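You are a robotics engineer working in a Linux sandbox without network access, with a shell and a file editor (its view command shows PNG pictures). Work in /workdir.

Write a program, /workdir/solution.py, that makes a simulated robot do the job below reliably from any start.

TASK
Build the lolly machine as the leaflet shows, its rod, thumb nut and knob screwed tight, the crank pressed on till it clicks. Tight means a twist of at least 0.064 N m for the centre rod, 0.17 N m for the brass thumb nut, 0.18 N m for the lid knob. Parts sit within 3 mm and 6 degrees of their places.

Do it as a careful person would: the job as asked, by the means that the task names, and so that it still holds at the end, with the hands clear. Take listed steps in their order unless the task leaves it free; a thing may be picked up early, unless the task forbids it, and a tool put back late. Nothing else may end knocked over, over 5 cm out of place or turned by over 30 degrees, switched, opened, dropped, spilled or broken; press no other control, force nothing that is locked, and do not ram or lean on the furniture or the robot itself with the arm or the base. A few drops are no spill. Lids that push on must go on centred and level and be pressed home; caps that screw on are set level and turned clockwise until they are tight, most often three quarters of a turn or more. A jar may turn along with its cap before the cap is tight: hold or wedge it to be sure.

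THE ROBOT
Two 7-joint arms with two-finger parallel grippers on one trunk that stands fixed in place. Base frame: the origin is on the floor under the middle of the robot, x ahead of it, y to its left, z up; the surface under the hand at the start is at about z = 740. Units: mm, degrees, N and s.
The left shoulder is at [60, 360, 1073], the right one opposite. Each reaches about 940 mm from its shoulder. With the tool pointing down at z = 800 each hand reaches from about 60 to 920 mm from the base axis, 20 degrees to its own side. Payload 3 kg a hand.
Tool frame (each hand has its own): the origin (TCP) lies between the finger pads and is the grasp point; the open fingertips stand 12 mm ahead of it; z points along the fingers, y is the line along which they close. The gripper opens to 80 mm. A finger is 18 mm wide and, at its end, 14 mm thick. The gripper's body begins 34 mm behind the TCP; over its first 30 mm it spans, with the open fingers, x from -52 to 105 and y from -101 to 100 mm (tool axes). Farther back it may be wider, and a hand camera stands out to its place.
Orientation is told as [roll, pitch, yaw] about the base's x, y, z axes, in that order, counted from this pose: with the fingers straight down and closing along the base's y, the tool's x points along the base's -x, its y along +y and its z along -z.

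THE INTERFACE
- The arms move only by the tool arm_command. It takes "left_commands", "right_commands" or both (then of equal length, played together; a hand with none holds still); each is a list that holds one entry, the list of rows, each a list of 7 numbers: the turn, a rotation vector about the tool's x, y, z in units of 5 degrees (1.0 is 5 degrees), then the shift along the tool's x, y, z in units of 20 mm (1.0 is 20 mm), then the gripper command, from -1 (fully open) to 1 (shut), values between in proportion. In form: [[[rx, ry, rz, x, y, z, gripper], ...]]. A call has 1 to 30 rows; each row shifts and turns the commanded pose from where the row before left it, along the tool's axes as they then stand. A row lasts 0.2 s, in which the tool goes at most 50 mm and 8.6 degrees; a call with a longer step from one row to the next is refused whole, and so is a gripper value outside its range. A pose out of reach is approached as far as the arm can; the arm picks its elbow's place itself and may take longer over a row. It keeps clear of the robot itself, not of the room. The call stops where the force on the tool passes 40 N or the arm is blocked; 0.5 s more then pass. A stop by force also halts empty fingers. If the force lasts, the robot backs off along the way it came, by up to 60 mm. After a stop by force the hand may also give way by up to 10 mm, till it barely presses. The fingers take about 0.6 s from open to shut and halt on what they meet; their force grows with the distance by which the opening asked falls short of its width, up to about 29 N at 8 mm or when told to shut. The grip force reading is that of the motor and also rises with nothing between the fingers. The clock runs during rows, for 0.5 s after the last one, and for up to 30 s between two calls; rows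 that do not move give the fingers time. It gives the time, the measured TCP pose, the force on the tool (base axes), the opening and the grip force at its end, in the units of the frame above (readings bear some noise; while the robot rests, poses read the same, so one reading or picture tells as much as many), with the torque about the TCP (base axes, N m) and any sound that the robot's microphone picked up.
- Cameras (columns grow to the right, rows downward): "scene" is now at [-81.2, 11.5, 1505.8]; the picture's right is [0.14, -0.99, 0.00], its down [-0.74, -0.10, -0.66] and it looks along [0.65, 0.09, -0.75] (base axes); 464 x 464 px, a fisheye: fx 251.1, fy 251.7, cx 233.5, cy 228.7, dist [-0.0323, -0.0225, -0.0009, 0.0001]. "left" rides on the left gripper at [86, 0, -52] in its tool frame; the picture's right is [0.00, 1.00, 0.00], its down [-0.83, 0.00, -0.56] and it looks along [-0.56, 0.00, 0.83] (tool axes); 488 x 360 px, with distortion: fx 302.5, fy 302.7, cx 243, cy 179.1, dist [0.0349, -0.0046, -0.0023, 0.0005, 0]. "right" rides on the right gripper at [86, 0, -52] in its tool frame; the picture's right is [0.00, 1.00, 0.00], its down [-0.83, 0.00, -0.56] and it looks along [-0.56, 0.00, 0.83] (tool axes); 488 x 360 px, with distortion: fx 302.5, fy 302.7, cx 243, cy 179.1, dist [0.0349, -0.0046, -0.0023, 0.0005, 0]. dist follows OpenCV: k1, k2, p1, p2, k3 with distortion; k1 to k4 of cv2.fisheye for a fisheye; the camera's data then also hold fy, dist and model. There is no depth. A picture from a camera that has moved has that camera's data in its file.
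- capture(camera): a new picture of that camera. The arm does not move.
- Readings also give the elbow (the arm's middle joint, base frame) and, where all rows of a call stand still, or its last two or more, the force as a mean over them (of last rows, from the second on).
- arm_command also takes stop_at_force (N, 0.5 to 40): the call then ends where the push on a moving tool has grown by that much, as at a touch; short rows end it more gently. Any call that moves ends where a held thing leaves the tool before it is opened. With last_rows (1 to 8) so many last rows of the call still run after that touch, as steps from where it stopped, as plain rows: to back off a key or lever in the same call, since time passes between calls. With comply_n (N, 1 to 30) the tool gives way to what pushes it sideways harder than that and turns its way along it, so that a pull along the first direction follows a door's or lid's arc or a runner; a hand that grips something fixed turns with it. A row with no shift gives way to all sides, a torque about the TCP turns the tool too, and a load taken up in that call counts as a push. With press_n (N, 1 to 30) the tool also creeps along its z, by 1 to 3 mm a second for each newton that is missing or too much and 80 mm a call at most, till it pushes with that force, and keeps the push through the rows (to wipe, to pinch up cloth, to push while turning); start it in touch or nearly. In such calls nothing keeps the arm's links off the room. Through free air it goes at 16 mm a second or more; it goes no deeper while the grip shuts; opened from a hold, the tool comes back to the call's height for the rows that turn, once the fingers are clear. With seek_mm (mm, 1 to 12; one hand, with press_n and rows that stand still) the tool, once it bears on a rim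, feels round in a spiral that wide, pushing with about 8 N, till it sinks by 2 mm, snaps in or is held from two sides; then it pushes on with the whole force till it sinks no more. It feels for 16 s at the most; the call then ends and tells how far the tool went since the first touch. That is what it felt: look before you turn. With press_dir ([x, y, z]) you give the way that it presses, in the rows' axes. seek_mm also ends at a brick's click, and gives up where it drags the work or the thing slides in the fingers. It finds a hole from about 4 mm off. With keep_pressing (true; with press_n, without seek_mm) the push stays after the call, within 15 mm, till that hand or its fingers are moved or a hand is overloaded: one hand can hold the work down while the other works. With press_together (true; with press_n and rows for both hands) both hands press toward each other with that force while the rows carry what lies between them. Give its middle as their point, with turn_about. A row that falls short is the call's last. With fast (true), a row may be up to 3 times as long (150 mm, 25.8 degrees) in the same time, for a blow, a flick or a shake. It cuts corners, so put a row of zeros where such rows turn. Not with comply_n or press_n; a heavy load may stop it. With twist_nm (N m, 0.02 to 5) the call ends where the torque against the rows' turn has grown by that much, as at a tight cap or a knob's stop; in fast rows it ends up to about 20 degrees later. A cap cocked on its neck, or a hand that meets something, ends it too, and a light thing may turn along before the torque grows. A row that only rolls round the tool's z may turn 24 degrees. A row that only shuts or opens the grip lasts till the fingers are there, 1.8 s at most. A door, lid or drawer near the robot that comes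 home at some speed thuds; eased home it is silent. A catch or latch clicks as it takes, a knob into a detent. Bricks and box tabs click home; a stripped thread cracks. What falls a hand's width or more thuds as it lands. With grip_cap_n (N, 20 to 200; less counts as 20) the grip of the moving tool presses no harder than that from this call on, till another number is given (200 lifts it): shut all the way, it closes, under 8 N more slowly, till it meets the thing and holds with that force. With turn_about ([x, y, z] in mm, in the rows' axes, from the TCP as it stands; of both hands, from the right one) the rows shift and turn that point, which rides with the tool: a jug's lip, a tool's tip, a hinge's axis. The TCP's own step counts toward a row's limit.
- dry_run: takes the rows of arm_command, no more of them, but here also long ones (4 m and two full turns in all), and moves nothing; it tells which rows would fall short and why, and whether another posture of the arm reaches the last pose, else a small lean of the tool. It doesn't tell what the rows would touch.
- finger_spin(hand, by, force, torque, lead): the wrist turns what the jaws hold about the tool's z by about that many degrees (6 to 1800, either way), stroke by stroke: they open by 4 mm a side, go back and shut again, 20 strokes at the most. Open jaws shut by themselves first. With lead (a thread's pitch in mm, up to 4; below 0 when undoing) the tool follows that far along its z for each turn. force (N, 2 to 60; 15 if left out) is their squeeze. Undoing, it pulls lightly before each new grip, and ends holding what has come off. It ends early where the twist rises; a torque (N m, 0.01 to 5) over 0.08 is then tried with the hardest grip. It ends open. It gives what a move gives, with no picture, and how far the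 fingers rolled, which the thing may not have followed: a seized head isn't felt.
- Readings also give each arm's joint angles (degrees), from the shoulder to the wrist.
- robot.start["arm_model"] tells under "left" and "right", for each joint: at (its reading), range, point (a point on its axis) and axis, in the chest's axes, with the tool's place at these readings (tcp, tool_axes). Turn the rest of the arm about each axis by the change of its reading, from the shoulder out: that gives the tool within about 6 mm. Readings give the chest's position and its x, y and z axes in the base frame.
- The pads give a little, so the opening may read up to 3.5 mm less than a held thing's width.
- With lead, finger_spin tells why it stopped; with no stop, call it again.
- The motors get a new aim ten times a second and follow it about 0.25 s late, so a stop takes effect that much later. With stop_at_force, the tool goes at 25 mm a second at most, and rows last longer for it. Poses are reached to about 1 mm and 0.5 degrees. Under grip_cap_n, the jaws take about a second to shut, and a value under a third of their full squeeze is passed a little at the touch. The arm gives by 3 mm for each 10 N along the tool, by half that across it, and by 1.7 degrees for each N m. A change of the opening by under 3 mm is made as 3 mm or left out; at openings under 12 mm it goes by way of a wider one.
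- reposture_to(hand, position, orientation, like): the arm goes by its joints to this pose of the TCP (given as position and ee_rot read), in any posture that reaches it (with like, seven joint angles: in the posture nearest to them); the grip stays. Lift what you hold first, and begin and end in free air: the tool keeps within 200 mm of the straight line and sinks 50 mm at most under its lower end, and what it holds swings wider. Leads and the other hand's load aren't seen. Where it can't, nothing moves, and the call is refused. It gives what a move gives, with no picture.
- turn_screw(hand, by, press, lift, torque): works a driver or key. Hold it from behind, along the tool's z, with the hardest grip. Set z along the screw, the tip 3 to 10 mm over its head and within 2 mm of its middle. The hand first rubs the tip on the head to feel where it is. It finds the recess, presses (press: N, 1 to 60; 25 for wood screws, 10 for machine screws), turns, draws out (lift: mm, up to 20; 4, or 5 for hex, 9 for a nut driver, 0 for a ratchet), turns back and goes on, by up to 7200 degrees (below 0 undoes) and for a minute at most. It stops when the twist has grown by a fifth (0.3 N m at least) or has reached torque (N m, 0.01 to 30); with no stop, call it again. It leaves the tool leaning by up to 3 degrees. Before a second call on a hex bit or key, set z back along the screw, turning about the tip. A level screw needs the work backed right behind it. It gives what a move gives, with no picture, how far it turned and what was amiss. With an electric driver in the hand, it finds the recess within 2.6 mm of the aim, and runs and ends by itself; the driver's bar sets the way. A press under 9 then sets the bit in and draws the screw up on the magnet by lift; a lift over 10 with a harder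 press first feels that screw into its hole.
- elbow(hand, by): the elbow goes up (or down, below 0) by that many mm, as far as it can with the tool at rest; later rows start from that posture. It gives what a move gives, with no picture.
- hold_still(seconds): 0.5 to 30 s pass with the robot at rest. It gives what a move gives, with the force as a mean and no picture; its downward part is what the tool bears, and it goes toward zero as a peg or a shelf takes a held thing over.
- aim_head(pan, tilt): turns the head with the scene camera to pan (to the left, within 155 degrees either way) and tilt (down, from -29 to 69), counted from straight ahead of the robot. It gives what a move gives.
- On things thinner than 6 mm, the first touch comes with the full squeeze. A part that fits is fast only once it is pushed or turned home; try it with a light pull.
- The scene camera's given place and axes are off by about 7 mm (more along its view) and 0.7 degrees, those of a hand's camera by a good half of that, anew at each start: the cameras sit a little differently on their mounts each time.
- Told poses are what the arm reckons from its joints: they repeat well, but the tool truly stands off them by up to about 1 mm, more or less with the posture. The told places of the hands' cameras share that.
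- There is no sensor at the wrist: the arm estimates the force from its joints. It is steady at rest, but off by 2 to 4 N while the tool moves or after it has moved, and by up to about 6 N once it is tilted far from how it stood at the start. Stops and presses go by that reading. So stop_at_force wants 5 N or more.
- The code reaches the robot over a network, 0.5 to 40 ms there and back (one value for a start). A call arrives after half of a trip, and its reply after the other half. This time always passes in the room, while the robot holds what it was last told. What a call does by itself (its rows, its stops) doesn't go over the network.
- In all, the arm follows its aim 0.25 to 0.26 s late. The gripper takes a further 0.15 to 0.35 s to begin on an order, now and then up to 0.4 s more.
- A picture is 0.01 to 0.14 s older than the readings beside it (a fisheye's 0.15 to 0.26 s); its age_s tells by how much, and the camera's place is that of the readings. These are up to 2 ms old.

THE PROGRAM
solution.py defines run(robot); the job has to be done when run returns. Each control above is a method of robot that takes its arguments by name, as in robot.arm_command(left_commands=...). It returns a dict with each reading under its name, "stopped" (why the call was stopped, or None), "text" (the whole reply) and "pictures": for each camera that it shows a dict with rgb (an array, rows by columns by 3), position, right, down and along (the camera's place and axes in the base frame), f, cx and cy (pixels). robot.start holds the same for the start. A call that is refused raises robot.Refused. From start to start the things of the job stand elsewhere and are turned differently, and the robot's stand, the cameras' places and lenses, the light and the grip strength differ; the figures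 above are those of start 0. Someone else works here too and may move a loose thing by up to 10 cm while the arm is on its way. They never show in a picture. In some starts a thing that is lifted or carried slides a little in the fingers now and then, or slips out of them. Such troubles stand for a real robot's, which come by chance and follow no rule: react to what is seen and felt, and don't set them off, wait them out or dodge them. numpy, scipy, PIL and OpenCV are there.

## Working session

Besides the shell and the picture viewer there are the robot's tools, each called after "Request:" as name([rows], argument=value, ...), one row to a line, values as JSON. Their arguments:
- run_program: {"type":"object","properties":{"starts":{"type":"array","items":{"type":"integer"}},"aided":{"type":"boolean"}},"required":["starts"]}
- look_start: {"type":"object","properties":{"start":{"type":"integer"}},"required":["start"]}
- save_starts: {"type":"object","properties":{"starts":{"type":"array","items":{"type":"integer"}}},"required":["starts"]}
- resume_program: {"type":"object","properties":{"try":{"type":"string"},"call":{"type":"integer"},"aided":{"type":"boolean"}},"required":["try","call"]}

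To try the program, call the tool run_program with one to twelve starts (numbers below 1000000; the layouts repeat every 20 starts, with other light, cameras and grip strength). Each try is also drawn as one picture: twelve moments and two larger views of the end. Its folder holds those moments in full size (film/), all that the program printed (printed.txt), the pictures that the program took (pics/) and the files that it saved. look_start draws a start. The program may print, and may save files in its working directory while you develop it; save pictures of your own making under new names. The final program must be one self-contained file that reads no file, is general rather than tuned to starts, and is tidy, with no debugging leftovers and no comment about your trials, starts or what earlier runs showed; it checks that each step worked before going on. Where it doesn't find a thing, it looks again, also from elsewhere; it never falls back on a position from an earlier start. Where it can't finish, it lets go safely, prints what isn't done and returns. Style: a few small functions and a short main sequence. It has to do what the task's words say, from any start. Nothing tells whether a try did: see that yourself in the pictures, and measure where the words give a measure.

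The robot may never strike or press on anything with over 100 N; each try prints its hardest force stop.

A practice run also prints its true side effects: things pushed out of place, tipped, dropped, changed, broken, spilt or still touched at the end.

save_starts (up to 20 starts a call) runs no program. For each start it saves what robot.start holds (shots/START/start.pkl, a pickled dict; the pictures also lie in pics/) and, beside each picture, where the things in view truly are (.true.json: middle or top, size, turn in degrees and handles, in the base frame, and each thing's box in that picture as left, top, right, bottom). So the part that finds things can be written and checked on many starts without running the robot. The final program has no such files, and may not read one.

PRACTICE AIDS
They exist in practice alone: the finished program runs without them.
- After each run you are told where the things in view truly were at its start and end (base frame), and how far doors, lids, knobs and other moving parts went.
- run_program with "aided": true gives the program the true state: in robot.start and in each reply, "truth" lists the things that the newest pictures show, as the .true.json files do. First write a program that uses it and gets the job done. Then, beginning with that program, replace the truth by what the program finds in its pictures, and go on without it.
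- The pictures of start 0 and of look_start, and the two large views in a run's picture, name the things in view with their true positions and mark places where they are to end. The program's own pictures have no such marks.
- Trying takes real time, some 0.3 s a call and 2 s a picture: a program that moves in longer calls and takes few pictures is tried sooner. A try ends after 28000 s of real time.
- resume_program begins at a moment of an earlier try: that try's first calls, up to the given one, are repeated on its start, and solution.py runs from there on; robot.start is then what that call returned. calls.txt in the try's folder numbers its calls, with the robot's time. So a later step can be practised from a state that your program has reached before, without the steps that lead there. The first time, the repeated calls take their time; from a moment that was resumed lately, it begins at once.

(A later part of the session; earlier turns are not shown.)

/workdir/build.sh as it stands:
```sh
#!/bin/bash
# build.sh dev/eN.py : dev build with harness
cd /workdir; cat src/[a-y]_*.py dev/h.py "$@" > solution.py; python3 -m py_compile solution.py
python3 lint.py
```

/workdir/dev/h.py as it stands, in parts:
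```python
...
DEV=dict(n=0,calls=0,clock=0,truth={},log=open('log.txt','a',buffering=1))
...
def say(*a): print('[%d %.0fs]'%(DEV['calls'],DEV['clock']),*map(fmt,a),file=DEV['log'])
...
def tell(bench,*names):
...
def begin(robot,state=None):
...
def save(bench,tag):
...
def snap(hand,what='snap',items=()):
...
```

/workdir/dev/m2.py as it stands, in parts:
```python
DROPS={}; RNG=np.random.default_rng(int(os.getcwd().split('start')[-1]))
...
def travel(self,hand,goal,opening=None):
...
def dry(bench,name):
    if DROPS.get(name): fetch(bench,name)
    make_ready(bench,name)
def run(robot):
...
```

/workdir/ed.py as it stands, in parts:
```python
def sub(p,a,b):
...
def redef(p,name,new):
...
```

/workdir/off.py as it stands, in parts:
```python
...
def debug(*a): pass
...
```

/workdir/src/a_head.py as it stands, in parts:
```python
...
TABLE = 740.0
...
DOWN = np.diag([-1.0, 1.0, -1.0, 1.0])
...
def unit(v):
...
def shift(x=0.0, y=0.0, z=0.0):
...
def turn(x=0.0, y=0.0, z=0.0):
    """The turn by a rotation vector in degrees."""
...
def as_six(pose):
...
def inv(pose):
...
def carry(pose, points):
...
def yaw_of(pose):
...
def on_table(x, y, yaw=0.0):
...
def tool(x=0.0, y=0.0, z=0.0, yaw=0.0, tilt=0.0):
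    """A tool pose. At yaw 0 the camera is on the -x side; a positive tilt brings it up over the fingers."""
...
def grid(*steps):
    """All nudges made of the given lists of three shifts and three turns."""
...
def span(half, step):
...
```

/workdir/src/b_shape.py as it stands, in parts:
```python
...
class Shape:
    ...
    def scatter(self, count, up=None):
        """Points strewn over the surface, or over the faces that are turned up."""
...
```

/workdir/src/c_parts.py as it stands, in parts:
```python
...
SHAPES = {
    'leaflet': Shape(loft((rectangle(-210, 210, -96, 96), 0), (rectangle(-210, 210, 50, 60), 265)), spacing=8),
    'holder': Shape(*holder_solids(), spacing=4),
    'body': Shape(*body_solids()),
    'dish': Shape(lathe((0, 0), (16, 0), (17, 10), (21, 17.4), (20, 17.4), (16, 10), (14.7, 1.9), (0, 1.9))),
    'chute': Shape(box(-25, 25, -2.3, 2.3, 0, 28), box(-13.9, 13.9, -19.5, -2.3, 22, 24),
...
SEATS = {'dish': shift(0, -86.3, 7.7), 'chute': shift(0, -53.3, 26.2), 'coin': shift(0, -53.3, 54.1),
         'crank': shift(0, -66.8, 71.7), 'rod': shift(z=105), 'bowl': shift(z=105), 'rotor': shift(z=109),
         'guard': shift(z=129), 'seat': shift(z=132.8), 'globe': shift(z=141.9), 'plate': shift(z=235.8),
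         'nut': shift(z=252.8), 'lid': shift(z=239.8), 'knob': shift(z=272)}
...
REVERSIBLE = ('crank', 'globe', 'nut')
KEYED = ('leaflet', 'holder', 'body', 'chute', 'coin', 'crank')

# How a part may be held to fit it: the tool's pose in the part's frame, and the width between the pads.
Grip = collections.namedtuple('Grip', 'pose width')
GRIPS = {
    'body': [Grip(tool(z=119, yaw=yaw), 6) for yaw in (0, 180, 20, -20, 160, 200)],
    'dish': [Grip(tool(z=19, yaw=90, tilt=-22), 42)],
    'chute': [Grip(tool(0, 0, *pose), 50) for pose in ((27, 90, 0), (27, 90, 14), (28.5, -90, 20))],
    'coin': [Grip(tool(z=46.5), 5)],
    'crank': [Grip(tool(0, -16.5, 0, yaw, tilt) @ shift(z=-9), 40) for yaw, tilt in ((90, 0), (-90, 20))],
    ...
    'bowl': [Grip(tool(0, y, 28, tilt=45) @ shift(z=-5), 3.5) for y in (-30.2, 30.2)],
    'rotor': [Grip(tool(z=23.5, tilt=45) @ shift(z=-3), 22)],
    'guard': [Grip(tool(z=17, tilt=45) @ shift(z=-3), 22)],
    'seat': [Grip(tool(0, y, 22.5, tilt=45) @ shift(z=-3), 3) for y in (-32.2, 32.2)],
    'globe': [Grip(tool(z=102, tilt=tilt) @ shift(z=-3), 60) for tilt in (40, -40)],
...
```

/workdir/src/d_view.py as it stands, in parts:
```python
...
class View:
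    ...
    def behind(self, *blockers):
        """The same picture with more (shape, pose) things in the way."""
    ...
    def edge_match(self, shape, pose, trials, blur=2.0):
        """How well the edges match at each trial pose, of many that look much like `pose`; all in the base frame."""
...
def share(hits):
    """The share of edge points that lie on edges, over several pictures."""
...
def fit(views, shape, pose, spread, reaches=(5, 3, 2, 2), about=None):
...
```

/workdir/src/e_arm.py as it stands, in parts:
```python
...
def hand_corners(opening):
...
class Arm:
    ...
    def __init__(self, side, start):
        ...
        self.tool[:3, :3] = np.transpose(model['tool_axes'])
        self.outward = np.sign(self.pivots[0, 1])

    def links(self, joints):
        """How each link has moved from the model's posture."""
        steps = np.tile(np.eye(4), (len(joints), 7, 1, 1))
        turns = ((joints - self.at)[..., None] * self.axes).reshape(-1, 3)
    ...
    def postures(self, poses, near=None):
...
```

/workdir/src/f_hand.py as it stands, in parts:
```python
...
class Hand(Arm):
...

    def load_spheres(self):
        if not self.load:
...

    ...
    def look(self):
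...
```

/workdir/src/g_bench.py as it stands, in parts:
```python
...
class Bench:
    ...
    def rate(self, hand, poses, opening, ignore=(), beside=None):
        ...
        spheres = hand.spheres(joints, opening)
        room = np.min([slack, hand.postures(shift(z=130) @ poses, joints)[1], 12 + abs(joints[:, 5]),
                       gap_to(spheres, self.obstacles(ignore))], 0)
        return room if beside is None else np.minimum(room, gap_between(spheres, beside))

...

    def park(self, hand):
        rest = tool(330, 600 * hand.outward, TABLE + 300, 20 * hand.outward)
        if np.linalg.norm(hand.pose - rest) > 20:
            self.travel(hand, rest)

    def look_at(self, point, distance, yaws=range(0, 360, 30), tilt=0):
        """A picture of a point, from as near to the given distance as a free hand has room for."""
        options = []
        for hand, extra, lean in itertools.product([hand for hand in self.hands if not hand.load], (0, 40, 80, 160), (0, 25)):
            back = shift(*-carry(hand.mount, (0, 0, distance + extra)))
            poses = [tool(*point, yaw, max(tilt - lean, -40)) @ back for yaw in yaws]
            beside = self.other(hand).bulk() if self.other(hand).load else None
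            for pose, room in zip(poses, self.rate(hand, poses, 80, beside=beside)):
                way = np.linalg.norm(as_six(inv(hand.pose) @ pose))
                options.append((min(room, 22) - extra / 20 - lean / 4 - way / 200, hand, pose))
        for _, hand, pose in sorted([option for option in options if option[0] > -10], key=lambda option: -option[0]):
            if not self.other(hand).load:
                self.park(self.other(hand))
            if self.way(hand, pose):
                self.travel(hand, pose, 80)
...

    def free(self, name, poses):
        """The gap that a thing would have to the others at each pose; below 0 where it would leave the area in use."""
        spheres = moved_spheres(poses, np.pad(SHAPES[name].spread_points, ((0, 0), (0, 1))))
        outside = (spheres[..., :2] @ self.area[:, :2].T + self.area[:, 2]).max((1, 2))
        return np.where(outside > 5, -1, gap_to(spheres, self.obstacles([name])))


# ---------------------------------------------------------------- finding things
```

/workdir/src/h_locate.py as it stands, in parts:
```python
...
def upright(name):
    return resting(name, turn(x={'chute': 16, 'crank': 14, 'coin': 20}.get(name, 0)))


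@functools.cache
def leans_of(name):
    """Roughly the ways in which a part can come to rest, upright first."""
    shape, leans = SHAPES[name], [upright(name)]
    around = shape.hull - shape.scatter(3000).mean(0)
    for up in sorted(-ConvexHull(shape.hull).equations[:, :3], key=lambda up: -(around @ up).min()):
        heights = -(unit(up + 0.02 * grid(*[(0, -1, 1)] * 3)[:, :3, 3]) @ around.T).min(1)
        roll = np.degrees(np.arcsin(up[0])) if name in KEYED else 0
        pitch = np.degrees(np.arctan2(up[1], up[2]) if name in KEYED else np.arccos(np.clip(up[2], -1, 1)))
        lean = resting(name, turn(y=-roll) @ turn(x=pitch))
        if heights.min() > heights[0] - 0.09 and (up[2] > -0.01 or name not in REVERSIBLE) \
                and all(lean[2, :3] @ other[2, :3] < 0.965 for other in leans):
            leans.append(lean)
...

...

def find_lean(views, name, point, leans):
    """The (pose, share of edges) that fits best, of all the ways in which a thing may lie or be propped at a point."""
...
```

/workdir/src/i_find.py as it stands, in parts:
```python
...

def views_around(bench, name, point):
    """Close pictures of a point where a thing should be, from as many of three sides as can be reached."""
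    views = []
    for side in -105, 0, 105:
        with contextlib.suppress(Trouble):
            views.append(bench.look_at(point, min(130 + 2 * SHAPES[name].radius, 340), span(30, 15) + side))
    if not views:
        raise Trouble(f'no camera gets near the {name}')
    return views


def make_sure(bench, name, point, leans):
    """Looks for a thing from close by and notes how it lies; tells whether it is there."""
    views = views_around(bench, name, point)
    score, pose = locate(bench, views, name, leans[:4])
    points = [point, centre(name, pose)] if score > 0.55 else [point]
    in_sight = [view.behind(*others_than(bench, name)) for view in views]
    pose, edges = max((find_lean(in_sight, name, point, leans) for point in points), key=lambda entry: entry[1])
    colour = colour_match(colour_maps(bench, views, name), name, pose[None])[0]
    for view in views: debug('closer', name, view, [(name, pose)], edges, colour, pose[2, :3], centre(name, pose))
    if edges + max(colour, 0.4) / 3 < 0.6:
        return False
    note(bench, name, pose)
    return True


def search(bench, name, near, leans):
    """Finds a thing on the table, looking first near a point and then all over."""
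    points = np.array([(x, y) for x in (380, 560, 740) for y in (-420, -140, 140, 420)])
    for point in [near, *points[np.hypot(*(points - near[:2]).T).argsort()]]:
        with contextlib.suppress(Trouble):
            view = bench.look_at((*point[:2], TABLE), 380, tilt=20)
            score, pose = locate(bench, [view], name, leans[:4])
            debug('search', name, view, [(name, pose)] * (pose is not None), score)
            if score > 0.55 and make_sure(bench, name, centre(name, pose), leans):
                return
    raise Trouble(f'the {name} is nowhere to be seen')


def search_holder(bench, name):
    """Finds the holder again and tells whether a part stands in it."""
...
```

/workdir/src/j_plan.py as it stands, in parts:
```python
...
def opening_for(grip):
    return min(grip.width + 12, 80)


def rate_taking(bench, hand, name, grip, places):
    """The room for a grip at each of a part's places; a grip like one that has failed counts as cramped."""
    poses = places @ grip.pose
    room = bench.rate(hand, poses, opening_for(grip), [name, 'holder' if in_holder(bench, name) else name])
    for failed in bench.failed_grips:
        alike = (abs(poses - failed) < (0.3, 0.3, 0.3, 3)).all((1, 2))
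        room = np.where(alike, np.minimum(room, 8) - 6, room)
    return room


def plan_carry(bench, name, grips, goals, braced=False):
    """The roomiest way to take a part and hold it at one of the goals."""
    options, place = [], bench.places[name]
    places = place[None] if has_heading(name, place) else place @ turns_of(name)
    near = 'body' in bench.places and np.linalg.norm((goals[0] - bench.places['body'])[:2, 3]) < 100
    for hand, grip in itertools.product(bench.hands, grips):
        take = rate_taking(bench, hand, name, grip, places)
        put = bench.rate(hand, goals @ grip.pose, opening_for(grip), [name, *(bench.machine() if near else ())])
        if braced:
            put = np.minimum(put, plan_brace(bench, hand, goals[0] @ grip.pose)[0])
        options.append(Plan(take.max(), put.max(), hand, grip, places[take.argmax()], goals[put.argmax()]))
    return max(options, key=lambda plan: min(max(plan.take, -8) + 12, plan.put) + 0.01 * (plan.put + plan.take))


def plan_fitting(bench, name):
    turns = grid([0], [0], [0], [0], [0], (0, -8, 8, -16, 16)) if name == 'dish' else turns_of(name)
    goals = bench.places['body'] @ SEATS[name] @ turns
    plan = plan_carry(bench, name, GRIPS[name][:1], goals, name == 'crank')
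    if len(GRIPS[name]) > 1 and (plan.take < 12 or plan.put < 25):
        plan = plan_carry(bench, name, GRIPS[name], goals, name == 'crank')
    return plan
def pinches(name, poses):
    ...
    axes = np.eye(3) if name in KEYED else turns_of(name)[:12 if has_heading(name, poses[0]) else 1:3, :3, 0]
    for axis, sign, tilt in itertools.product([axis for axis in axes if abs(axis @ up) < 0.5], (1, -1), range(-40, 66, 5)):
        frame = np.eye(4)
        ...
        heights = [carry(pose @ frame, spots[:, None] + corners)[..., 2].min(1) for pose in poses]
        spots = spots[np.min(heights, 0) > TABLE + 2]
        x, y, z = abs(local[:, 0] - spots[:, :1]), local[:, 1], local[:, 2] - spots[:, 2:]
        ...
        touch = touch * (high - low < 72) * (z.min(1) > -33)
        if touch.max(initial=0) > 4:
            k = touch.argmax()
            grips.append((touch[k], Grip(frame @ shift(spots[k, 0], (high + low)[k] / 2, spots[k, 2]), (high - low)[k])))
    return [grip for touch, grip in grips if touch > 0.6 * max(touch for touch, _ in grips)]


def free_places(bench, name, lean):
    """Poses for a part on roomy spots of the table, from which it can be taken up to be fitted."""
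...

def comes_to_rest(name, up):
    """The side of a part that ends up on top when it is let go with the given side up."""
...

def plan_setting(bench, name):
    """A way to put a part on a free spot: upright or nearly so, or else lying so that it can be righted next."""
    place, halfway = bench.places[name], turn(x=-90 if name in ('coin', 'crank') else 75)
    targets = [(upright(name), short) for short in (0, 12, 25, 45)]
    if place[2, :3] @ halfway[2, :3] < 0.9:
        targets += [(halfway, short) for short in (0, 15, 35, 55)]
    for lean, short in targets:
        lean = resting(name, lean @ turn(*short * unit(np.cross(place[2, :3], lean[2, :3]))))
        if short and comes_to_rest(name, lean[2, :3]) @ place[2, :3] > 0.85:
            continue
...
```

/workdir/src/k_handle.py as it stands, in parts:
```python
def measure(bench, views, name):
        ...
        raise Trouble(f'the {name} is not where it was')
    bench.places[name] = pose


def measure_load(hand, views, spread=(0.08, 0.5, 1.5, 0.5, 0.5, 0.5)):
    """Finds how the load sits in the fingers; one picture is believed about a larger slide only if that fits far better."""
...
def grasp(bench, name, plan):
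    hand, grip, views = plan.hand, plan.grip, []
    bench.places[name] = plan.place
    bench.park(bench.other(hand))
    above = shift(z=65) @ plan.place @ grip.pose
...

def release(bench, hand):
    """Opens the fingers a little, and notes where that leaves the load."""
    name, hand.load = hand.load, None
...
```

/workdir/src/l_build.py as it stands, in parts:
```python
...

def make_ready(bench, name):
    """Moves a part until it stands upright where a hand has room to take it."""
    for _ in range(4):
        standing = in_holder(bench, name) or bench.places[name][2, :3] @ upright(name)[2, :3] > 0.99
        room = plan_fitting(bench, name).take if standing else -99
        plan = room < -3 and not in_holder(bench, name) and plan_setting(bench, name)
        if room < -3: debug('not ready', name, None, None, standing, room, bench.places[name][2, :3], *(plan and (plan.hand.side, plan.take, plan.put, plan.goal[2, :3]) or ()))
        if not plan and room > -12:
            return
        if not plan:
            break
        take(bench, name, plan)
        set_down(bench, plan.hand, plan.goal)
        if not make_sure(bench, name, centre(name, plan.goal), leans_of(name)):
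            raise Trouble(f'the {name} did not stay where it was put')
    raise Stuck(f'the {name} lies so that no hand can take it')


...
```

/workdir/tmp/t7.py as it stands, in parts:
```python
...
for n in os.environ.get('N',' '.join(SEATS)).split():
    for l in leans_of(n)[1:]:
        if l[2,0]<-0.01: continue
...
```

View /workdir/tmp/m.png

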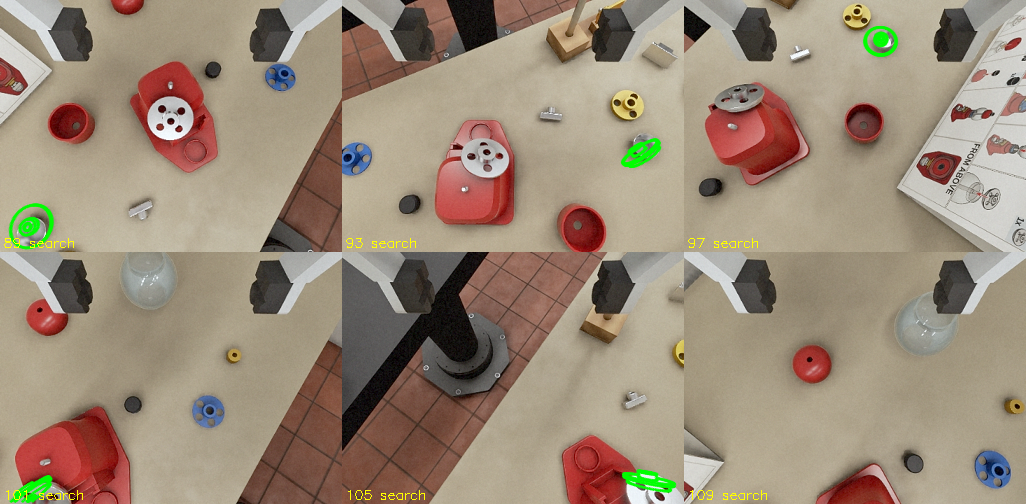

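```bash
cd /workdir && cp -r src old/src_039 && cat > tmp/e.py <<'EOF'
from ed import *
import re
# leans
s=open('/workdir/src/j_plan.py').read(); i=s.index('def comes_to_rest'); j=s.index('def plan_setting'); open('/workdir/src/j_plan.py','w').write(s[:i]+s[j:])
redef('h','leans_of','''def leans_of(name):
    """The ways in which a part can come to rest, upright first and then the likeliest."""
    leans = []
    for up in unit(np.random.default_rng(0).normal(size=(60, 3))):
        x, y, z = comes_to_rest(name, up)
        z = abs(z) if name in REVERSIBLE else z
        roll, pitch = np.degrees((np.arcsin(x), np.arctan2(y, z)) if name in KEYED else (0, np.arccos(z)))
        leans.append(resting(name, turn(y=-roll) @ turn(x=pitch)))
    leans = [upright(name), *sorted(leans, key=lambda lean: -sum(alike(lean, other) for other in leans))]
    return [lean for k, lean in enumerate(leans) if not any(alike(lean, other) for other in leans[:k])]
''')
sub('h','''@functools.cache
def leans_of''','''def alike(pose, other, degrees=12):
    """Whether two poses have the same side up."""
    return pose[2, :3] @ other[2, :3] > np.cos(np.radians(degrees))


def comes_to_rest(name, up):
    """The side of a part that ends up on top when it is let go with the given side up."""
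    around = SHAPES[name].hull - SHAPES[name].scatter(3000).mean(0)
    for steps in np.random.default_rng(0).normal(0, 0.015, (100, 80, 3)):
        ups = np.r_[[up], unit(up + steps)]
        up = ups[(ups @ around.T).min(1).argmax()]
    return up


@functools.cache
def leans_of''')
sub('h',"'coin': 20}","'coin': 49}")
redef('h','find_lean','''def rough_poses(views, name, point, leans, scale):
    """A thing near a point with each of the leans and at all headings, the best match first."""
    rough = [snap_to_edges(views, name, on_table(*point[:2], yaw) @ lean, scale)
             for lean in leans for yaw in (range(0, 360, 18) if has_heading(name, lean) else [0])]
    return [pose for _, pose in sorted(rough, key=lambda entry: -entry[0])]


def fit_resting(views, name, point, leans):
    """Fits (pose, share of edges) of a thing that rests on the table near a point."""
    for lean in leans:
        for pose in rough_poses(views, name, point, [lean], 1)[:3]:
            for scale in 1 / 2, 1 / 6:
                pose = snap_to_edges(views, name, pose, scale)[1]
            spread = (3, 3, 0.1, 0, 0, 4 * has_heading(name, lean))
            yield fit(views, SHAPES[name], pose, spread, (7, 5, 3, 2, 2), shift(*centre(name, pose)))


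def fit_propped(views, name, point):
    """Fits (pose, share of edges) of a part that may lean on something; with so much freedom they count for less."""
    shape = SHAPES[name]
    leans = [shift(z=lift) @ resting(name, turn(y=roll) @ turn(x=pitch)) for lift in (2, 13)
             for roll in span(80 * (name in KEYED), 20)
             for pitch in np.arange(-180 * (name in KEYED), 181, 20 / np.cos(np.radians(roll)))]
    for pose in rough_poses(views, name, point, leans, 1.5)[:20]:
        for scale in 1, 1 / 2, 1 / 2, 1 / 4:
            about, step = shift(*centre(name, pose)), scale * shape.radius / 16
            for nudges in grid(*[span(2 * step, step)] * 3), grid([0], [0], [0], *[scale * span(12, 6)] * 3):
                trials = about @ nudges @ inv(about) @ pose
                pose = trials[share([view.edge_match(shape, pose, trials, max(1.5, 2 * step)) for view in views]).argmax()]
        pose, edges = fit(views, shape, pose, (3, 3, 3, 4, 4, 4), (7, 5, 3, 2, 2), shift(*centre(name, pose)))
        yield pose, edges - 0.06
''')
redef('i','views_around','''def views_around(bench, name, point):
    """Close pictures of a point where a thing should be, from as many of three sides as can be reached."""
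    views = []
    for side, tilt in (-105, -15), (0, 0), (105, -15):
        with contextlib.suppress(Trouble):
            views.append(bench.look_at(point, min(130 + 2 * SHAPES[name].radius, 340), span(30, 15) + side, tilt))
    if not views:
        raise Trouble(f'no camera gets near the {name}')
    return views
''')
redef('i','make_sure','''def make_sure(bench, name, point, leans):
    """Looks for a thing from close by and notes how it lies; tells whether it is there."""
    views = views_around(bench, name, point)
    in_sight = [view.behind(*others_than(bench, name)) for view in views]
    fits = [*fit_resting(in_sight, name, point, leans)]
    score, pose = locate(bench, views, name, leans[:4])
    if score > 0.55:
        point = centre(name, pose)
        fits += fit_resting(in_sight, name, point, leans)
    if len(leans) > 1 and max(edges for _, edges in fits) < 0.62:
        fits += fit_propped(in_sight, name, point)
    pose, edges = max(fits, key=lambda entry: entry[1])
    colour = colour_match(colour_maps(bench, views, name), name, pose[None])[0]
    for view in views: debug('closer', name, view, [(name, pose)], edges, colour, pose[2, :3], centre(name, pose))
    found = edges + max(colour, 0.4) / 3 > (0.42 if name == 'globe' else 0.58)
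    if found:
        note(bench, name, pose)
    return found
''')
redef('i','search','''def search(bench, name, near, leans):
    """Finds a thing on the table, looking first near a point and then all over."""
    points, mistaken = np.array([(x, y) for x in (380, 560, 740) for y in (-420, -140, 140, 420)]), []
    for point in [near, *points[np.hypot(*(points - near[:2]).T).argsort()]]:
        with contextlib.suppress(Trouble):
            view = bench.look_at((*point[:2], TABLE), 380, tilt=20).behind(*mistaken[1:])
            score, pose = locate(bench, [view], name, leans[:4])
            debug('search', name, view, [(name, pose)] * (pose is not None), score)
            if score > 0.55:
                if make_sure(bench, name, centre(name, pose), leans):
                    return
                mistaken.append((SHAPES[name], pose))
    raise Trouble(f'the {name} is nowhere to be seen')
''')
# bench
redef('g','free','''    def free(self, name, poses):
        """The gap to the other things at each of a thing's poses on the table; below 0 outside the area in use."""
        corners = carry(poses[0], SHAPES[name].hull)[:, :2]
        corners = corners[np.pad(ConvexHull(corners).vertices, (0, 1), 'wrap')]
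        along = np.r_[0, np.cumsum(np.linalg.norm(np.diff(corners, axis=0), axis=1))]
        rim = [(*(np.interp(mark, along, column) for column in corners.T), TABLE) for mark in np.arange(0, along[-1], 10)]
        spheres = moved_spheres(poses @ inv(poses[0]), np.pad(rim, ((0, 0), (0, 1))))
        outside = (spheres[..., :2] @ self.area[:, :2].T + self.area[:, 2]).max((1, 2))
        return np.where(outside > 5, -1, gap_to(spheres, self.obstacles([name])))
''')
sub('g','''        room = np.min([slack, hand.postures(shift(z=130) @ poses, joints)[1], 12 + abs(joints[:, 5]),
                       gap_to(spheres, self.obstacles(ignore))], 0)
        return room if beside is None else np.minimum(room, gap_between(spheres, beside))''',
'''        apart = gap_between(spheres, self.other(hand).rest_bulk) - 70 if beside is None else gap_between(spheres, beside)
        return np.min([slack, hand.postures(shift(z=130) @ poses, joints)[1], 12 + abs(joints[:, 5]), apart,
                       gap_to(spheres, self.obstacles(ignore))], 0)''')
sub('e','''        self.outward = np.sign(self.pivots[0, 1])
''','''        self.outward = np.sign(self.pivots[0, 1])
        self.rest = tool(330, 600 * self.outward, TABLE + 300, 20 * self.outward)
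        self.rest_joints = self.postures([self.rest])[0][0]
        self.rest_bulk = self.spheres(self.rest_joints[None], 80)[0]
''')
redef('g','park','''    def park(self, hand):
        """Takes a hand out of the way, and there brings its elbow back up if that has drifted."""
        if np.linalg.norm(hand.pose - hand.rest) > 20:
            self.travel(hand, hand.rest)
        if hand.drifted():
            debug('drift', hand.side, None, None, hand.joints)
            with contextlib.suppress(Trouble):
                hand.call('reposture_to', hand=hand.side, position=hand.rest[:3, 3].tolist(),
                          orientation=[0, 0, float(yaw_of(hand.rest @ DOWN))], like=hand.rest_joints.tolist())
            debug('drift', hand.side, None, None, hand.joints)

    def make_way(self, hand):
        """Readies an empty hand for work, with the other one parked unless that holds something."""
        if not self.other(hand).load:
            self.park(self.other(hand))
            if hand.drifted():
                self.park(hand)
''')
sub('g','''            if not self.other(hand).load:
                self.park(self.other(hand))
            if self.way''','''            self.make_way(hand)
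            if self.way''')
sub('k','''    bench.places[name] = plan.place
    bench.park(bench.other(hand))''','''    bench.places[name] = plan.place
    bench.make_way(hand)''')
sub('f','''    def load_spheres(self):''','''    def drifted(self):
        """Whether the elbow has wandered far from the place that plans assume for it."""
        elbows = self.links(np.array([self.joints, self.postures([self.pose])[0][0]]))[:, 2] @ (*self.pivots[3], 1)
        return np.linalg.norm(elbows[0] - elbows[1]) > 110

    def load_spheres(self):''')
sub('c',"'coin': [Grip(tool(z=46.5), 5)],","'coin': [Grip(tool(z=46.5), 5), *(Grip(tool(0, 0, 42, yaw, tilt), 50) for yaw, tilt in ((90, 20), (-90, 0)))],")
# plan
redef('j','rate_taking','''def rate_taking(bench, hand, name, grip, places):
    """The room for a grip at each of a part's places; a grip like one that has failed counts as cramped."""
    poses = places @ grip.pose
    room = bench.rate(hand, poses, opening_for(grip), [name, 'holder' if in_holder(bench, name) else name])
    for failed in bench.failed_grips:
        room = np.where((abs(poses - failed) < (0.3, 0.3, 0.3, 3)).all((1, 2)), np.minimum(room, 8) - 6, room)
    lowest = (poses[:, 2, :3] @ hand_corners(opening_for(grip)).T).min(1) + poses[:, 2, 3]
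    return np.where((lowest > TABLE - 1) & (abs(poses[:, 2, 1]) < 0.5) & (poses[:, 2, 2] < -0.3), room, -99)


def rate_putting(bench, hand, name, grip, goals):
    """The room for holding a part at each of the goals; at the crank's seat the other hand needs room, too."""
    if name not in SEATS or np.linalg.norm((goals[0] - seats_of(bench, name)[0])[:3, 3]) > 1:
        return bench.rate(hand, goals @ grip.pose, opening_for(grip), [name])
    room = bench.rate(hand, goals @ grip.pose, opening_for(grip), [name, *bench.machine()])
    return np.minimum(room, plan_brace(bench, hand, goals[0] @ grip.pose)[0]) if name == 'crank' else room


def seats_of(bench, name):
    """The poses that a part may end in."""
    turns = grid([0], [0], [0], [0], [0], (0, -8, 8, -16, 16)) if name == 'dish' else turns_of(name)
    return bench.places['body'] @ SEATS[name] @ turns
''')
redef('j','plan_carry','''def plan_carry(bench, name, grips, goals):
    """The roomiest way to take a part and hold it at one of the goals."""
    options, place = [], bench.places[name]
    places = place[None] if has_heading(name, place) else place @ turns_of(name)
    for hand, grip in itertools.product(bench.hands, grips):
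        take, put = rate_taking(bench, hand, name, grip, places), rate_putting(bench, hand, name, grip, goals)
        options.append(Plan(take.max(), put.max(), hand, grip, places[take.argmax()], goals[put.argmax()]))
    return max(options, key=lambda plan: min(max(plan.take, -8) + 12, plan.put) + 0.01 * (plan.put + 3 * plan.take))
''')
redef('j','plan_fitting','''def plan_fitting(bench, name):
    plan = plan_carry(bench, name, GRIPS[name][:1], seats_of(bench, name))
    if len(GRIPS[name]) > 1 and (plan.take < 12 or plan.put < 25):
        plan = plan_carry(bench, name, GRIPS[name], seats_of(bench, name))
    return plan
''')
sub('j','range(-40, 66, 5)','range(-50, 71, 5)')
sub('j','''        if touch.max(initial=0) > 4:
            k = touch.argmax()
            grips.append((touch[k], Grip(frame @ shift(spots[k, 0], (high + low)[k] / 2, spots[k, 2]), (high - low)[k])))
''','''        while touch.max(initial=0) > 4:
            k = touch.argmax()
            grips.append((touch[k], Grip(frame @ shift(spots[k, 0], (high + low)[k] / 2, spots[k, 2]), (high - low)[k])))
            touch = touch * (np.linalg.norm(spots - spots[k], axis=1) > 18)
''')
sub('j','''        spots = spots[np.min(heights, 0) > TABLE + 2]''','''        spots = spots[(np.min(heights, 0) > TABLE + 2) & (np.linalg.norm(spots - local.mean(0), axis=1) < 55)]''')
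redef('j','free_places','''def settings(name, place):
    """Ways to put down a part that lies as given, best first, as (lean aimed at, lean at letting go, grips).

    It is stood upright if it can be, or else turned so that it can be righted next, or else left lying as it is.
    """
    halfway = resting(name, turn(x=-90 if name in ('coin', 'crank') else 75))
    for lean in [] if alike(place, upright(name)) else [upright(name), halfway][:2 - alike(place, halfway, 25)]:
        axis = unit(np.cross(place[2, :3], lean[2, :3]) + (1e-3, 0, 0))
        for short, drop in (0, 1.5), (12, 1.5), (25, 1.5), (12, 10), (35, 1.5), (45, 1.5), (35, 12), (52, 12):
            up = comes_to_rest(name, (lean @ turn(*1.1 * short * axis))[2, :3])
            if up @ place[2, :3] < 0.85 if lean is halfway else up @ lean[2, :3] > 0.95:
                loose = shift(z=drop) @ resting(name, lean @ turn(*short * axis))
                grips = pinches(name, [place, shift(z=TABLE) @ loose])
                if grips:
                    yield lean, loose, grips
    lean = upright(name) if alike(place, upright(name)) else resting(name, place)
    grips = pinches(name, [place, shift(z=TABLE + 1.5) @ lean])
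    if grips:
        yield lean, shift(z=1.5) @ lean, grips


def free_spots(bench, name, lean):
    """Roomy spots and headings on the table, from which a part with that lean can be taken further."""
    spots = grid(np.arange(400, 700, 25), span(425, 25), [TABLE])
    away = [np.linalg.norm((spots - bench.places[thing])[:, :2, 3], axis=1) for thing in ('body', name)]
    merit = np.minimum(bench.free(name, spots @ lean), 50) + np.minimum(away[0], 220) / 4 - away[1] / 20
    spots = (spots[np.argsort(-merit)[:48:3], None] @ grid([0], [0], [0], [0], [0], range(0, 360, 30))).reshape(-1, 4, 4)
    ready, rooms = alike(lean, upright(name)), [np.full(len(spots), -99)]
    grips = GRIPS[name] if ready else next(settings(name, shift(z=TABLE) @ lean), [[]])[-1]
    for hand, grip in itertools.product(bench.hands, grips):
        onward = rate_putting(bench, hand, name, grip, seats_of(bench, name)).max() if ready else 99
        rooms.append(np.minimum(rate_taking(bench, hand, name, grip, spots @ lean), onward))
    room = np.minimum(np.max(rooms, 0), bench.free(name, spots @ lean) - 20)
    return spots[room > min(room.max() - 5, 15)]
''')
redef('j','plan_setting','''def plan_setting(bench, name):
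    """The best way to put a part on a free spot that there is room for, or else the least cramped one."""
    plans = []
    for lean, loose, grips in settings(name, bench.places[name]):
        plans.append(plan_carry(bench, name, grips, free_spots(bench, name, lean) @ loose))
        if plans[-1].take > -2 and plans[-1].put > 0:
            return plans[-1]
    return max([plan for plan in plans if plan.take > -14 and plan.put > 0], key=lambda plan: plan.take, default=None)
''')
redef('l','make_ready','''def make_ready(bench, name):
    """Moves a part until it lies so that a hand has room to take it for fitting."""
    for _ in range(8):
        standing = name in KEYED or bench.places[name][2, 2] > 0.99
        room = plan_fitting(bench, name).take if standing else -99
        plan = room < -3 and not in_holder(bench, name) and plan_setting(bench, name)
        if room < -3: debug('not ready', name, None, None, standing, room, bench.places[name][2, :3], *(plan and (plan.hand.side, plan.take, plan.put, plan.goal[2, :3]) or ()))
        if not plan and room > -14:
            return
        if not plan:
            raise Trouble(f'the {name} lies so that no hand can take it')
        take(bench, name, plan)
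        set_down(bench, plan.hand, plan.goal)
        if not make_sure(bench, name, centre(name, plan.goal), leans_of(name)):
            raise Trouble(f'the {name} did not stay where it was put')
    raise Trouble(f'the {name} does not stay upright')
''')
sub('i','''    bench.places[name] = pose


def in_holder''','''    if name in REVERSIBLE and pose[2, 2] < 0:
        pose = pose @ shift(z=2 * SHAPES[name].middle[2]) @ turn(y=180)
    bench.places[name] = pose


def in_holder''')
sub('k','''    release(bench, hand)
    bench.places[name] = goal''','''    if (hand.pose @ hand.held - goal)[2, 3] > 6 and goal is not hand.origin:
        raise Trouble(f'something lies under the {name}')
    release(bench, hand)
    bench.places[name] = goal''')
EOF
python3 - < tmp/e.py; cat > tmp/x.py <<'EOF'
exec(open('off.py').read())
for n in GRIPS: print(n,[round(carry(upright(n)@g.pose,hand_corners(opening_for(g)))[:,2].min(),1).item() for g in GRIPS[n]],end='; ')
EOF
python3 - < tmp/x.py; echo; (time OMP_NUM_THREADS=1 python3 - < tmp/t7.py) | sed 's/  */ /g'
```

```text
body [107.0, 107.0, 107.0, 107.0, 107.0, 107.0]; dish [4.5]; chute [12.6, 14.3, 13.0]; coin [-17.5, 20.2, 20.4]; crank [1.3, -1.2]; rod [154.0]; bowl [16.7, 16.7]; rotor [10.8]; guard [4.3]; seat [9.8, 9.8]; globe [89.3, 79.6]; plate [10.5, 9.8, 9.8]; nut [2.5]; lid [3.0, 2.6, 2.6]; knob [5.0]; 
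dish [0. 0.96 0.28] -> [0. 0. 1.] [-0. 5. 17.] 41 tilt -30 44 room 23 37 1s
dish [ 0. 0. -1.] -> [ 0. 0.98 -0.17] [-0. 8. -4.] 33 tilt -25 55 room 37 50 2s
chute [ 0. -1. 0.] -> [0. 0.07 1. ] [ 0. -19. 25.] 28 tilt 55 -39 room 24 36 1s
chute [ 0. 0.23 -0.97] -> [0. 0.97 0.26] [ 0. 2. 10.] 50 tilt -35 57 room 6 30 2s
chute [0.84 0.54 0. ] -> [0.6 0.55 0.58] [17. 3. 14.] 28 tilt -5 -12 room 37 53 1s
chute [ 0. 1. -0.] -> [0. 0.28 0.96] [ 0. 2. 21.] 50 tilt -30 44 room 20 35 1s
coin [ 0. -1. 0.] -> [ 0. -1. 0.] [ 0. -20. 19.] 28 tilt 15 15 room 36 58 4s
coin [ 0.59 0.8 -0.09] -> [ 0.7 -0.71 -0.1 ] [22. -1. 23.] 46 tilt -30 68 room 9 50 6s
coin [ 0. 0.8 -0.6] -> [0. 0.75 0.66] [ 0. 3. 25.] 50 tilt -20 58 room 32 37 1s
coin [-0. 0.35 0.94] -> [0. 0.75 0.66] [-0. 2. 40.] 50 tilt -10 19 room 44 62 3s
crank [0. 1. 0.] -> [0. 0.24 0.97] [0. 4. 7.] 16 tilt -25 51 room 34 32 1s
crank [ 0. -1. 0.] -> [0. 0.03 1. ] [ 0. -21. 13.] 39 tilt -35 57 room 21 47 1s
rod [ 0. 1. -0.] -> [0. 0. 1.] [-0. 9. 68.] 12 tilt -5 85 room 35 52 1s
bowl [0. 1. 0.] -> [0. 0. 1.] [-0. -2. 30.] 65 tilt -25 65 room 33 33 1s
bowl [ 0. 0. -1.] -> [0. 0.97 0.26] [-0. 3. 6.] 65 tilt 60 -45 room 41 49 2s
rotor [ 0. 0. -1.] -> [0. 0.97 0.26] [0. 9. 2.] 55 tilt -35 70 room 28 49 1s
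rotor [0. 1. 0.] -> [0. 0. 1.] [ 0. 2. 15.] 55 tilt -40 50 room 6 39 0s
guard [ 0. 0. -1.] -> [0. 0.97 0.26] [-0. 10. -1.] 55 tilt -35 70 room 28 49 2s
seat [ 0. 0. -1.] -> [0. 1. 0.05] [-0. 5. -1.] 68 tilt -20 73 room 43 51 2s
seat [0. 1. 0.] -> [0. 0. 1.] [-0. 3. 16.] 68 tilt -40 50 room 12 50 1s
globe [0. 0.88 0.47] -> [0. 0. 1.] [ -0. -1. 103.] 60 tilt 0 -62 room 28 59 1s
plate [ 0. 0. -1.] -> [0. 1. 0.05] [ 0. -1. -1.] 60 tilt -35 58 room 39 52 1s
nut [0. 1. 0.] -> [0. 0. 1.] [ 0. 6. 18.] 23 tilt -35 55 room 4 41 0s
lid [ 0. 0. -1.] -> [ 0. 0. -1.] [ 0. -0. 4.] 68 tilt 10 10 room 43 56 9s
knob [ 0. 1. -0.] -> [0. 0. 1.] [ 0. 6. 18.] 28 tilt -35 55 room 8 41 0s
knob [0. 0.81 0.58] -> [0. 0. 1.] [ 0. 0. 17.] 28 tilt 0 54 room 32 50 1s
knob [ 0. 0. -1.] -> [0. 1. 0.05] [0. 8. 2.] 28 tilt -35 58 room 28 52 1s
real	0m48.340s
user	0m47.295s
sys	0m1.028s
```

```bash
cd /workdir && cat > tmp/e.py <<'EOF'
from ed import *
sub('j','up @ lean[2, :3] > 0.95','up @ lean[2, :3] > 0.85')
sub('j','(35, 12), (52, 12):','(35, 12), (52, 12), (52, 24):')
sub('j','lowest > TABLE - 1)','lowest > TABLE - 2)')
EOF
python3 - < tmp/e.py; (N="coin lid" OMP_NUM_THREADS=1 python3 - < tmp/t7.py) | sed 's/  */ /g'
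cat > dev/m3.py <<'EOF'

def probe(h,pose,what):
    h.settle(shift(z=2.5)@pose); h.stay(3); f0=h.force[2]; out=[]
    for k in range(14):
        h.play([np.r_[-.5*h.pose[2,:3],0,0,0],*np.zeros((2,6))]); out.append((h.pose[2,3]-pose[2,3],h.force[2]-f0))
        if out[-1][1]>8: break
    say(what,' '.join('%.1f:%.0f'%o for o in out)); h.reach(shift(z=25)@pose,speed=60)
def run(robot):
    bench=begin(robot,'039_start#/survey.pkl')
    plan=plan_fitting(bench,'seat'); h=plan.hand; g=plan.grip; bench.places['seat']=plan.place; bench.make_way(h)
    bench.travel(h,shift(z=65)@plan.place@g.pose,60); V=[h.look()]; h.grip(9); h.reach(shift(z=25)@plan.place@g.pose); V.append(h.look()); measure(bench,V,'seat')
    P=bench.places['seat']
    probe(h,P@g.pose,'ledge'); h.grip(0)
    probe(h,shift(z=6.3)@P@g.pose,'wall')
    h.reach(P@shift(0,32.2,25)@g.pose); probe(h,P@shift(0,32.2,-9.8)@g.pose,'table')
    h.reach(shift(z=100)@h.pose); h.grip(80)
    for yaw in 0,90: snap(h) if 0 else debug('snap','seat',bench.look_at(centre('seat',P),150,[yaw],-10),[('seat',P)])
    for h in bench.hands:
        bench.park(h); h.call('elbow',hand=h.side,by=-80); say(h.joints,h.drifted()); bench.park(h); say(as_six(h.pose@DOWN))
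    robot.aim_head(pan=120,tilt=-20)
EOF
./build.sh dev/m3.py; grep -h "SAVED survey" runs/039_start12[24]/log.txt
```

```text
coin [ 0. -1. 0.] -> [ 0. -0.05 1. ] [ 0. -20. 22.] 28 tilt 50 -37 room 24 36 1s
coin [ 0.59 0.8 -0.09] -> [ 0.7 -0.71 -0.1 ] [22. -1. 23.] 46 tilt -30 68 room 9 50 3s
coin [ 0. 0.8 -0.6] -> [0. 0.75 0.66] [ 0. 3. 25.] 50 tilt -20 58 room 32 37 1s
coin [-0. 0.35 0.94] -> [0. 0.75 0.66] [-0. 2. 40.] 50 tilt -10 19 room 44 62 3s
lid [ 0. 0. -1.] -> [ 0. 0. -1.] [ 0. -0. 4.] 68 tilt 10 10 room 43 56 9s
[45 61s] SAVED survey
[63 84s] SAVED survey
```

```bash
cd /workdir && sed -i 's/(52, 12), (52, 24):/(52, 12), (57, 22):/' src/j_plan.py; (N="lid" OMP_NUM_THREADS=1 python3 - < tmp/t7.py) | sed 's/  */ /g'; ./build.sh dev/m3.py
```

```text
lid [ 0. 0. -1.] -> [0. 0.84 0.54] [0. 1. 4.] 68 tilt -40 83 room 28 41 1s
```

Request:
resume_program(try="039_start124", call=63, aided=true)

```text
start 124: the program ran to its end; ended at 190 s after 81 calls; force stops 0; side effects: none; picture: runs/041_start124/film.png
truly, at the start (base frame, mm): lolly machine body middle [701.0, -252.0, 798.0], turned -101.0 degrees; catch dish middle [706.0, -11.0, 749.0], turned 85.0 degrees; chute plate middle [578.0, 168.0, 752.0], turned -159.0 degrees; coin mechanism middle [461.0, 114.0, 771.0], turned -90.0 degrees; feed bowl middle [689.0, 105.0, 757.0], turned 52.0 degrees; portion rotor middle [695.0, -96.0, 750.0], turned -165.0 degrees; rotor guard middle [814.0, 123.0, 749.0], turned 86.0 degrees; globe seat middle [446.0, -280.0, 748.0], turned -50.0 degrees; clear globe middle [584.0, -509.0, 790.0], turned -80.0 degrees; globe top plate middle [498.0, -143.0, 749.0], turned 154.0 degrees; domed lid middle [818.0, -403.0, 756.0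], turned -84.0 degrees; crank handle middle [575.0, -70.0, 748.0], turned 54.0 degrees; centre rod middle [469.0, 29.0, 838.0], turned -90.0 degrees; lid knob middle [591.0, -344.0, 751.0], turned 6.0 degrees; timber parts holder middle [469.0, 124.0, 757.0], turned -90.0 degrees
truly, at the end (base frame, mm): lolly machine body middle [701.0, -252.0, 798.0], turned -101.0 degrees; catch dish middle [706.0, -11.0, 749.0], turned 85.0 degrees; globe seat middle [446.0, -279.0, 748.0], turned -50.0 degrees; clear globe middle [584.0, -509.0, 790.0], turned -80.0 degrees; globe top plate middle [498.0, -143.0, 749.0], turned 154.0 degrees; domed lid middle [818.0, -403.0, 756.0], turned -84.0 degrees; crank handle middle [575.0, -70.0, 748.0], turned 54.0 degrees; brass thumb nut middle [483.0, -509.0, 747.0], turned -171.0 degrees; lid knob middle [591.0, -344.0, 751.0], turned 6.0 degrees
```

```bash
cd /workdir && cat runs/041*/log.txt | cut -c1-220; python3 show.py 041 2 1.3 2:z:r 3:z
```

```text
[71 92s] measure seat d001 [ 0.47  0.11 -0.01  0.    0.    0.  ] 0.87 0.81
[88 110s] ledge 1.4:0 1.5:-0 0.7:0 0.7:0 -0.6:0 -0.6:0 -1.0:2 -1.1:4 -1.1:4 -1.3:7 -1.3:7 -1.4:11
[106 130s] wall 1.6:0 1.6:0 0.6:-0 0.6:-0 -0.1:-0 -0.3:3 -0.3:2 -0.8:5 -0.8:5 -1.2:5 -1.3:6 -4.5:-0 -4.2:-0 -5.3:-0
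[122 147s] table 2.5:0 2.5:0 1.7:0 0.5:-0 0.6:-0 -0.3:1 -0.3:1 -0.3:4 -0.3:7 -0.3:7 -0.3:11
[131 162s] snap seat d002
[137 175s] snap seat d003
[138 176s] [ 16.5 -51.9 -52.9 151.1 -41.3  72.   12.5] True
[138 176s] drift left  [ 16.5 -51.9 -52.9 151.1 -41.3  72.   12.5]
[139 179s] drift left  [-40.5 -31.4  -1.2 154.4  -0.8  57.  -21.1]
[139 179s] [ 329.7   600.3  1039.4     0.12   -0.08   20.  ]
[142 185s] [ 17.8 -53.3 -53.6 151.  -42.7  73.2  13.7] True
[142 185s] drift right  [ 17.8 -53.3 -53.6 151.  -42.7  73.2  13.7]
[143 188s] drift right  [-40.3 -31.4  -1.3 154.2  -0.8  57.1 -21. ]
[143 188s] [ 330.   -600.2  1039.9    -0.02   -0.1   -20.  ]
```

View /workdir/tmp/m.png

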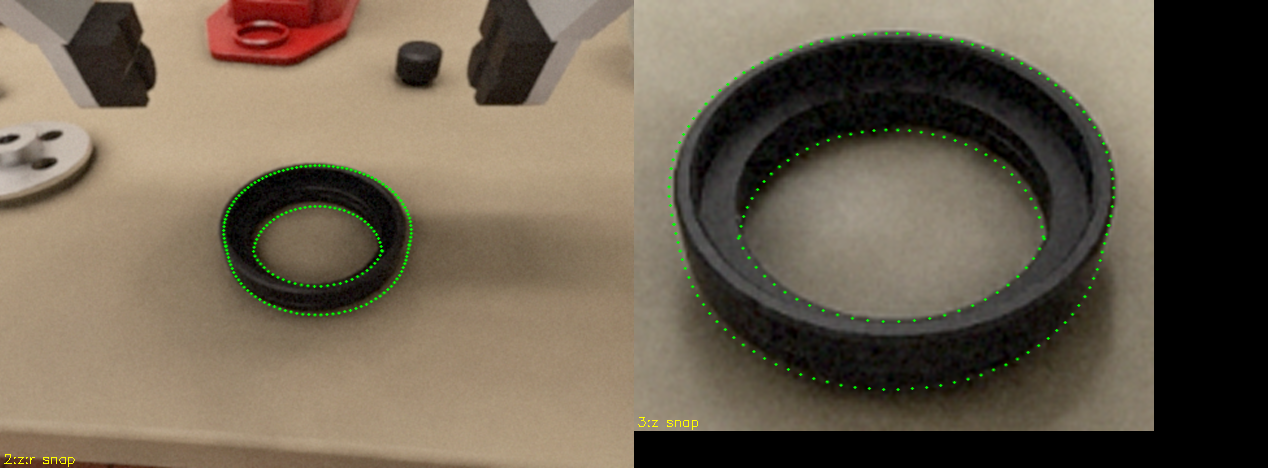

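```bash
cd /workdir && cat > tmp/e.py <<'EOF'
from ed import *
sub('c',"""# How a part may be held to fit it: the tool's pose in the part's frame, and the width between the pads.
Grip = collections.namedtuple('Grip', 'pose width')""","""# How a part may be held to fit it: the tool's pose in the part's frame, the width between the pads, and how much
# wider they come down. At the globe seat the inner finger has to come down over the ledge, not beside it.
Grip = collections.namedtuple('Grip', 'pose width play', defaults=[12])""")
sub('c',"tool(0, y, 22.5, tilt=45) @ shift(z=-3), 3)","tool(0, y, 22.7, tilt=45) @ shift(z=-3), 3, 6)")
sub('c',"tool(z=23.5, tilt=45)","tool(z=24, tilt=45)")
sub('j',"grip.width + 12, 80","grip.width + grip.play, 80")
s=open('dev/m2.py').read(); i=s.index('def run(')
open('dev/m2.py','w').write(s[:i]+'''def run(robot):
    bench=begin(robot,STATE); ok=True
    for name in ['body',*SEATS]:
        if name in bench.built or name=='body' and STATE: continue
        DROPS[name]=int(name!='body' and RNG.random()<(P.get(name,.2) if ok else 1.5*P.get(name,.2))); DEV['troubles']=2
        try:
            persist(bench,place_body if name=='body' else install if ok else dry,name); say('RESULT ok',name); save(bench,name)
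        except Exception as t:
            import traceback
            ok=False; say('RESULT FAILED',name,t if isinstance(t,(Trouble,Stuck)) else traceback.format_exc()); save(bench,'trouble_'+name)
            bench.hands[0].robot.capture(camera='scene')
            for h in bench.hands:
                if h.load: h.load=None; h.grip(80)
        tell(bench,name)
    if ok: say('DONE')
    for h in bench.hands:
        with contextlib.suppress(Trouble): bench.park(h)
    robot.aim_head(pan=120,tilt=-20)
P=dict(chute=.5,coin=.5,rod=.5,globe=.4,knob=.5,nut=.4,crank=.3)
STATE=None
''')
EOF
python3 - < tmp/e.py; ./build.sh dev/m2.py; cat tmp/d1.py | head -30
```

```text
from sv import *
from multiprocessing import Pool
np.set_printoptions(precision=2); cv2.setNumThreads(1)
def job(k):
    b,views=load(k); T=truth(k); vs=sum(views.values(),[]); known=[]; out={}
    for n in 'leaflet body rotor guard seat plate knob holder bowl lid globe dish chute crank nut'.split():
        if n=='holder': calibrate(b,views)
        t=time.time(); f=locate(vs,n,[upright(n)],known)
        if n not in T: T[n]=f[0][1]
        E=[(s,np.linalg.norm((p-T[n])[:3,3]),wrap(yaw_of(p)-yaw_of(T[n]))*(n in KEYED),*r) for s,p,*r in f]
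        good=[e for e in E if e[1]<9 and abs(e[2])<12]; bad=[e for e in E if e not in good]
        out[n]=(time.time()-t,good[0] if good else None,bad[0] if bad else None)
        b.places[n]=f[0][1]
        known.append((SHAPES[n],T[n]))
        if n=='holder': known+=[(SHAPES[m],T[m]) for m in('rod','coin')]
    return out
ks=KS
for k in ks: load(k)
R=dict(zip(ks,Pool(2).map(job,ks)))
for n in R[ks[0]]:
    g=np.array([R[k][n][1] for k in ks if R[k][n][1]]); m=[(round(float((R[k][n][1] or [0])[0]-(R[k][n][2] or [0])[0]),2),k) for k in ks]
    print(n.ljust(7),'%.1fs'%np.mean([R[k][n][0] for k in ks]),'min',abs(g).min(0),'max',abs(g).max(0),'margin',sorted(m)[:4],np.array(R[min(m)[1]][n][2] or 0))
```

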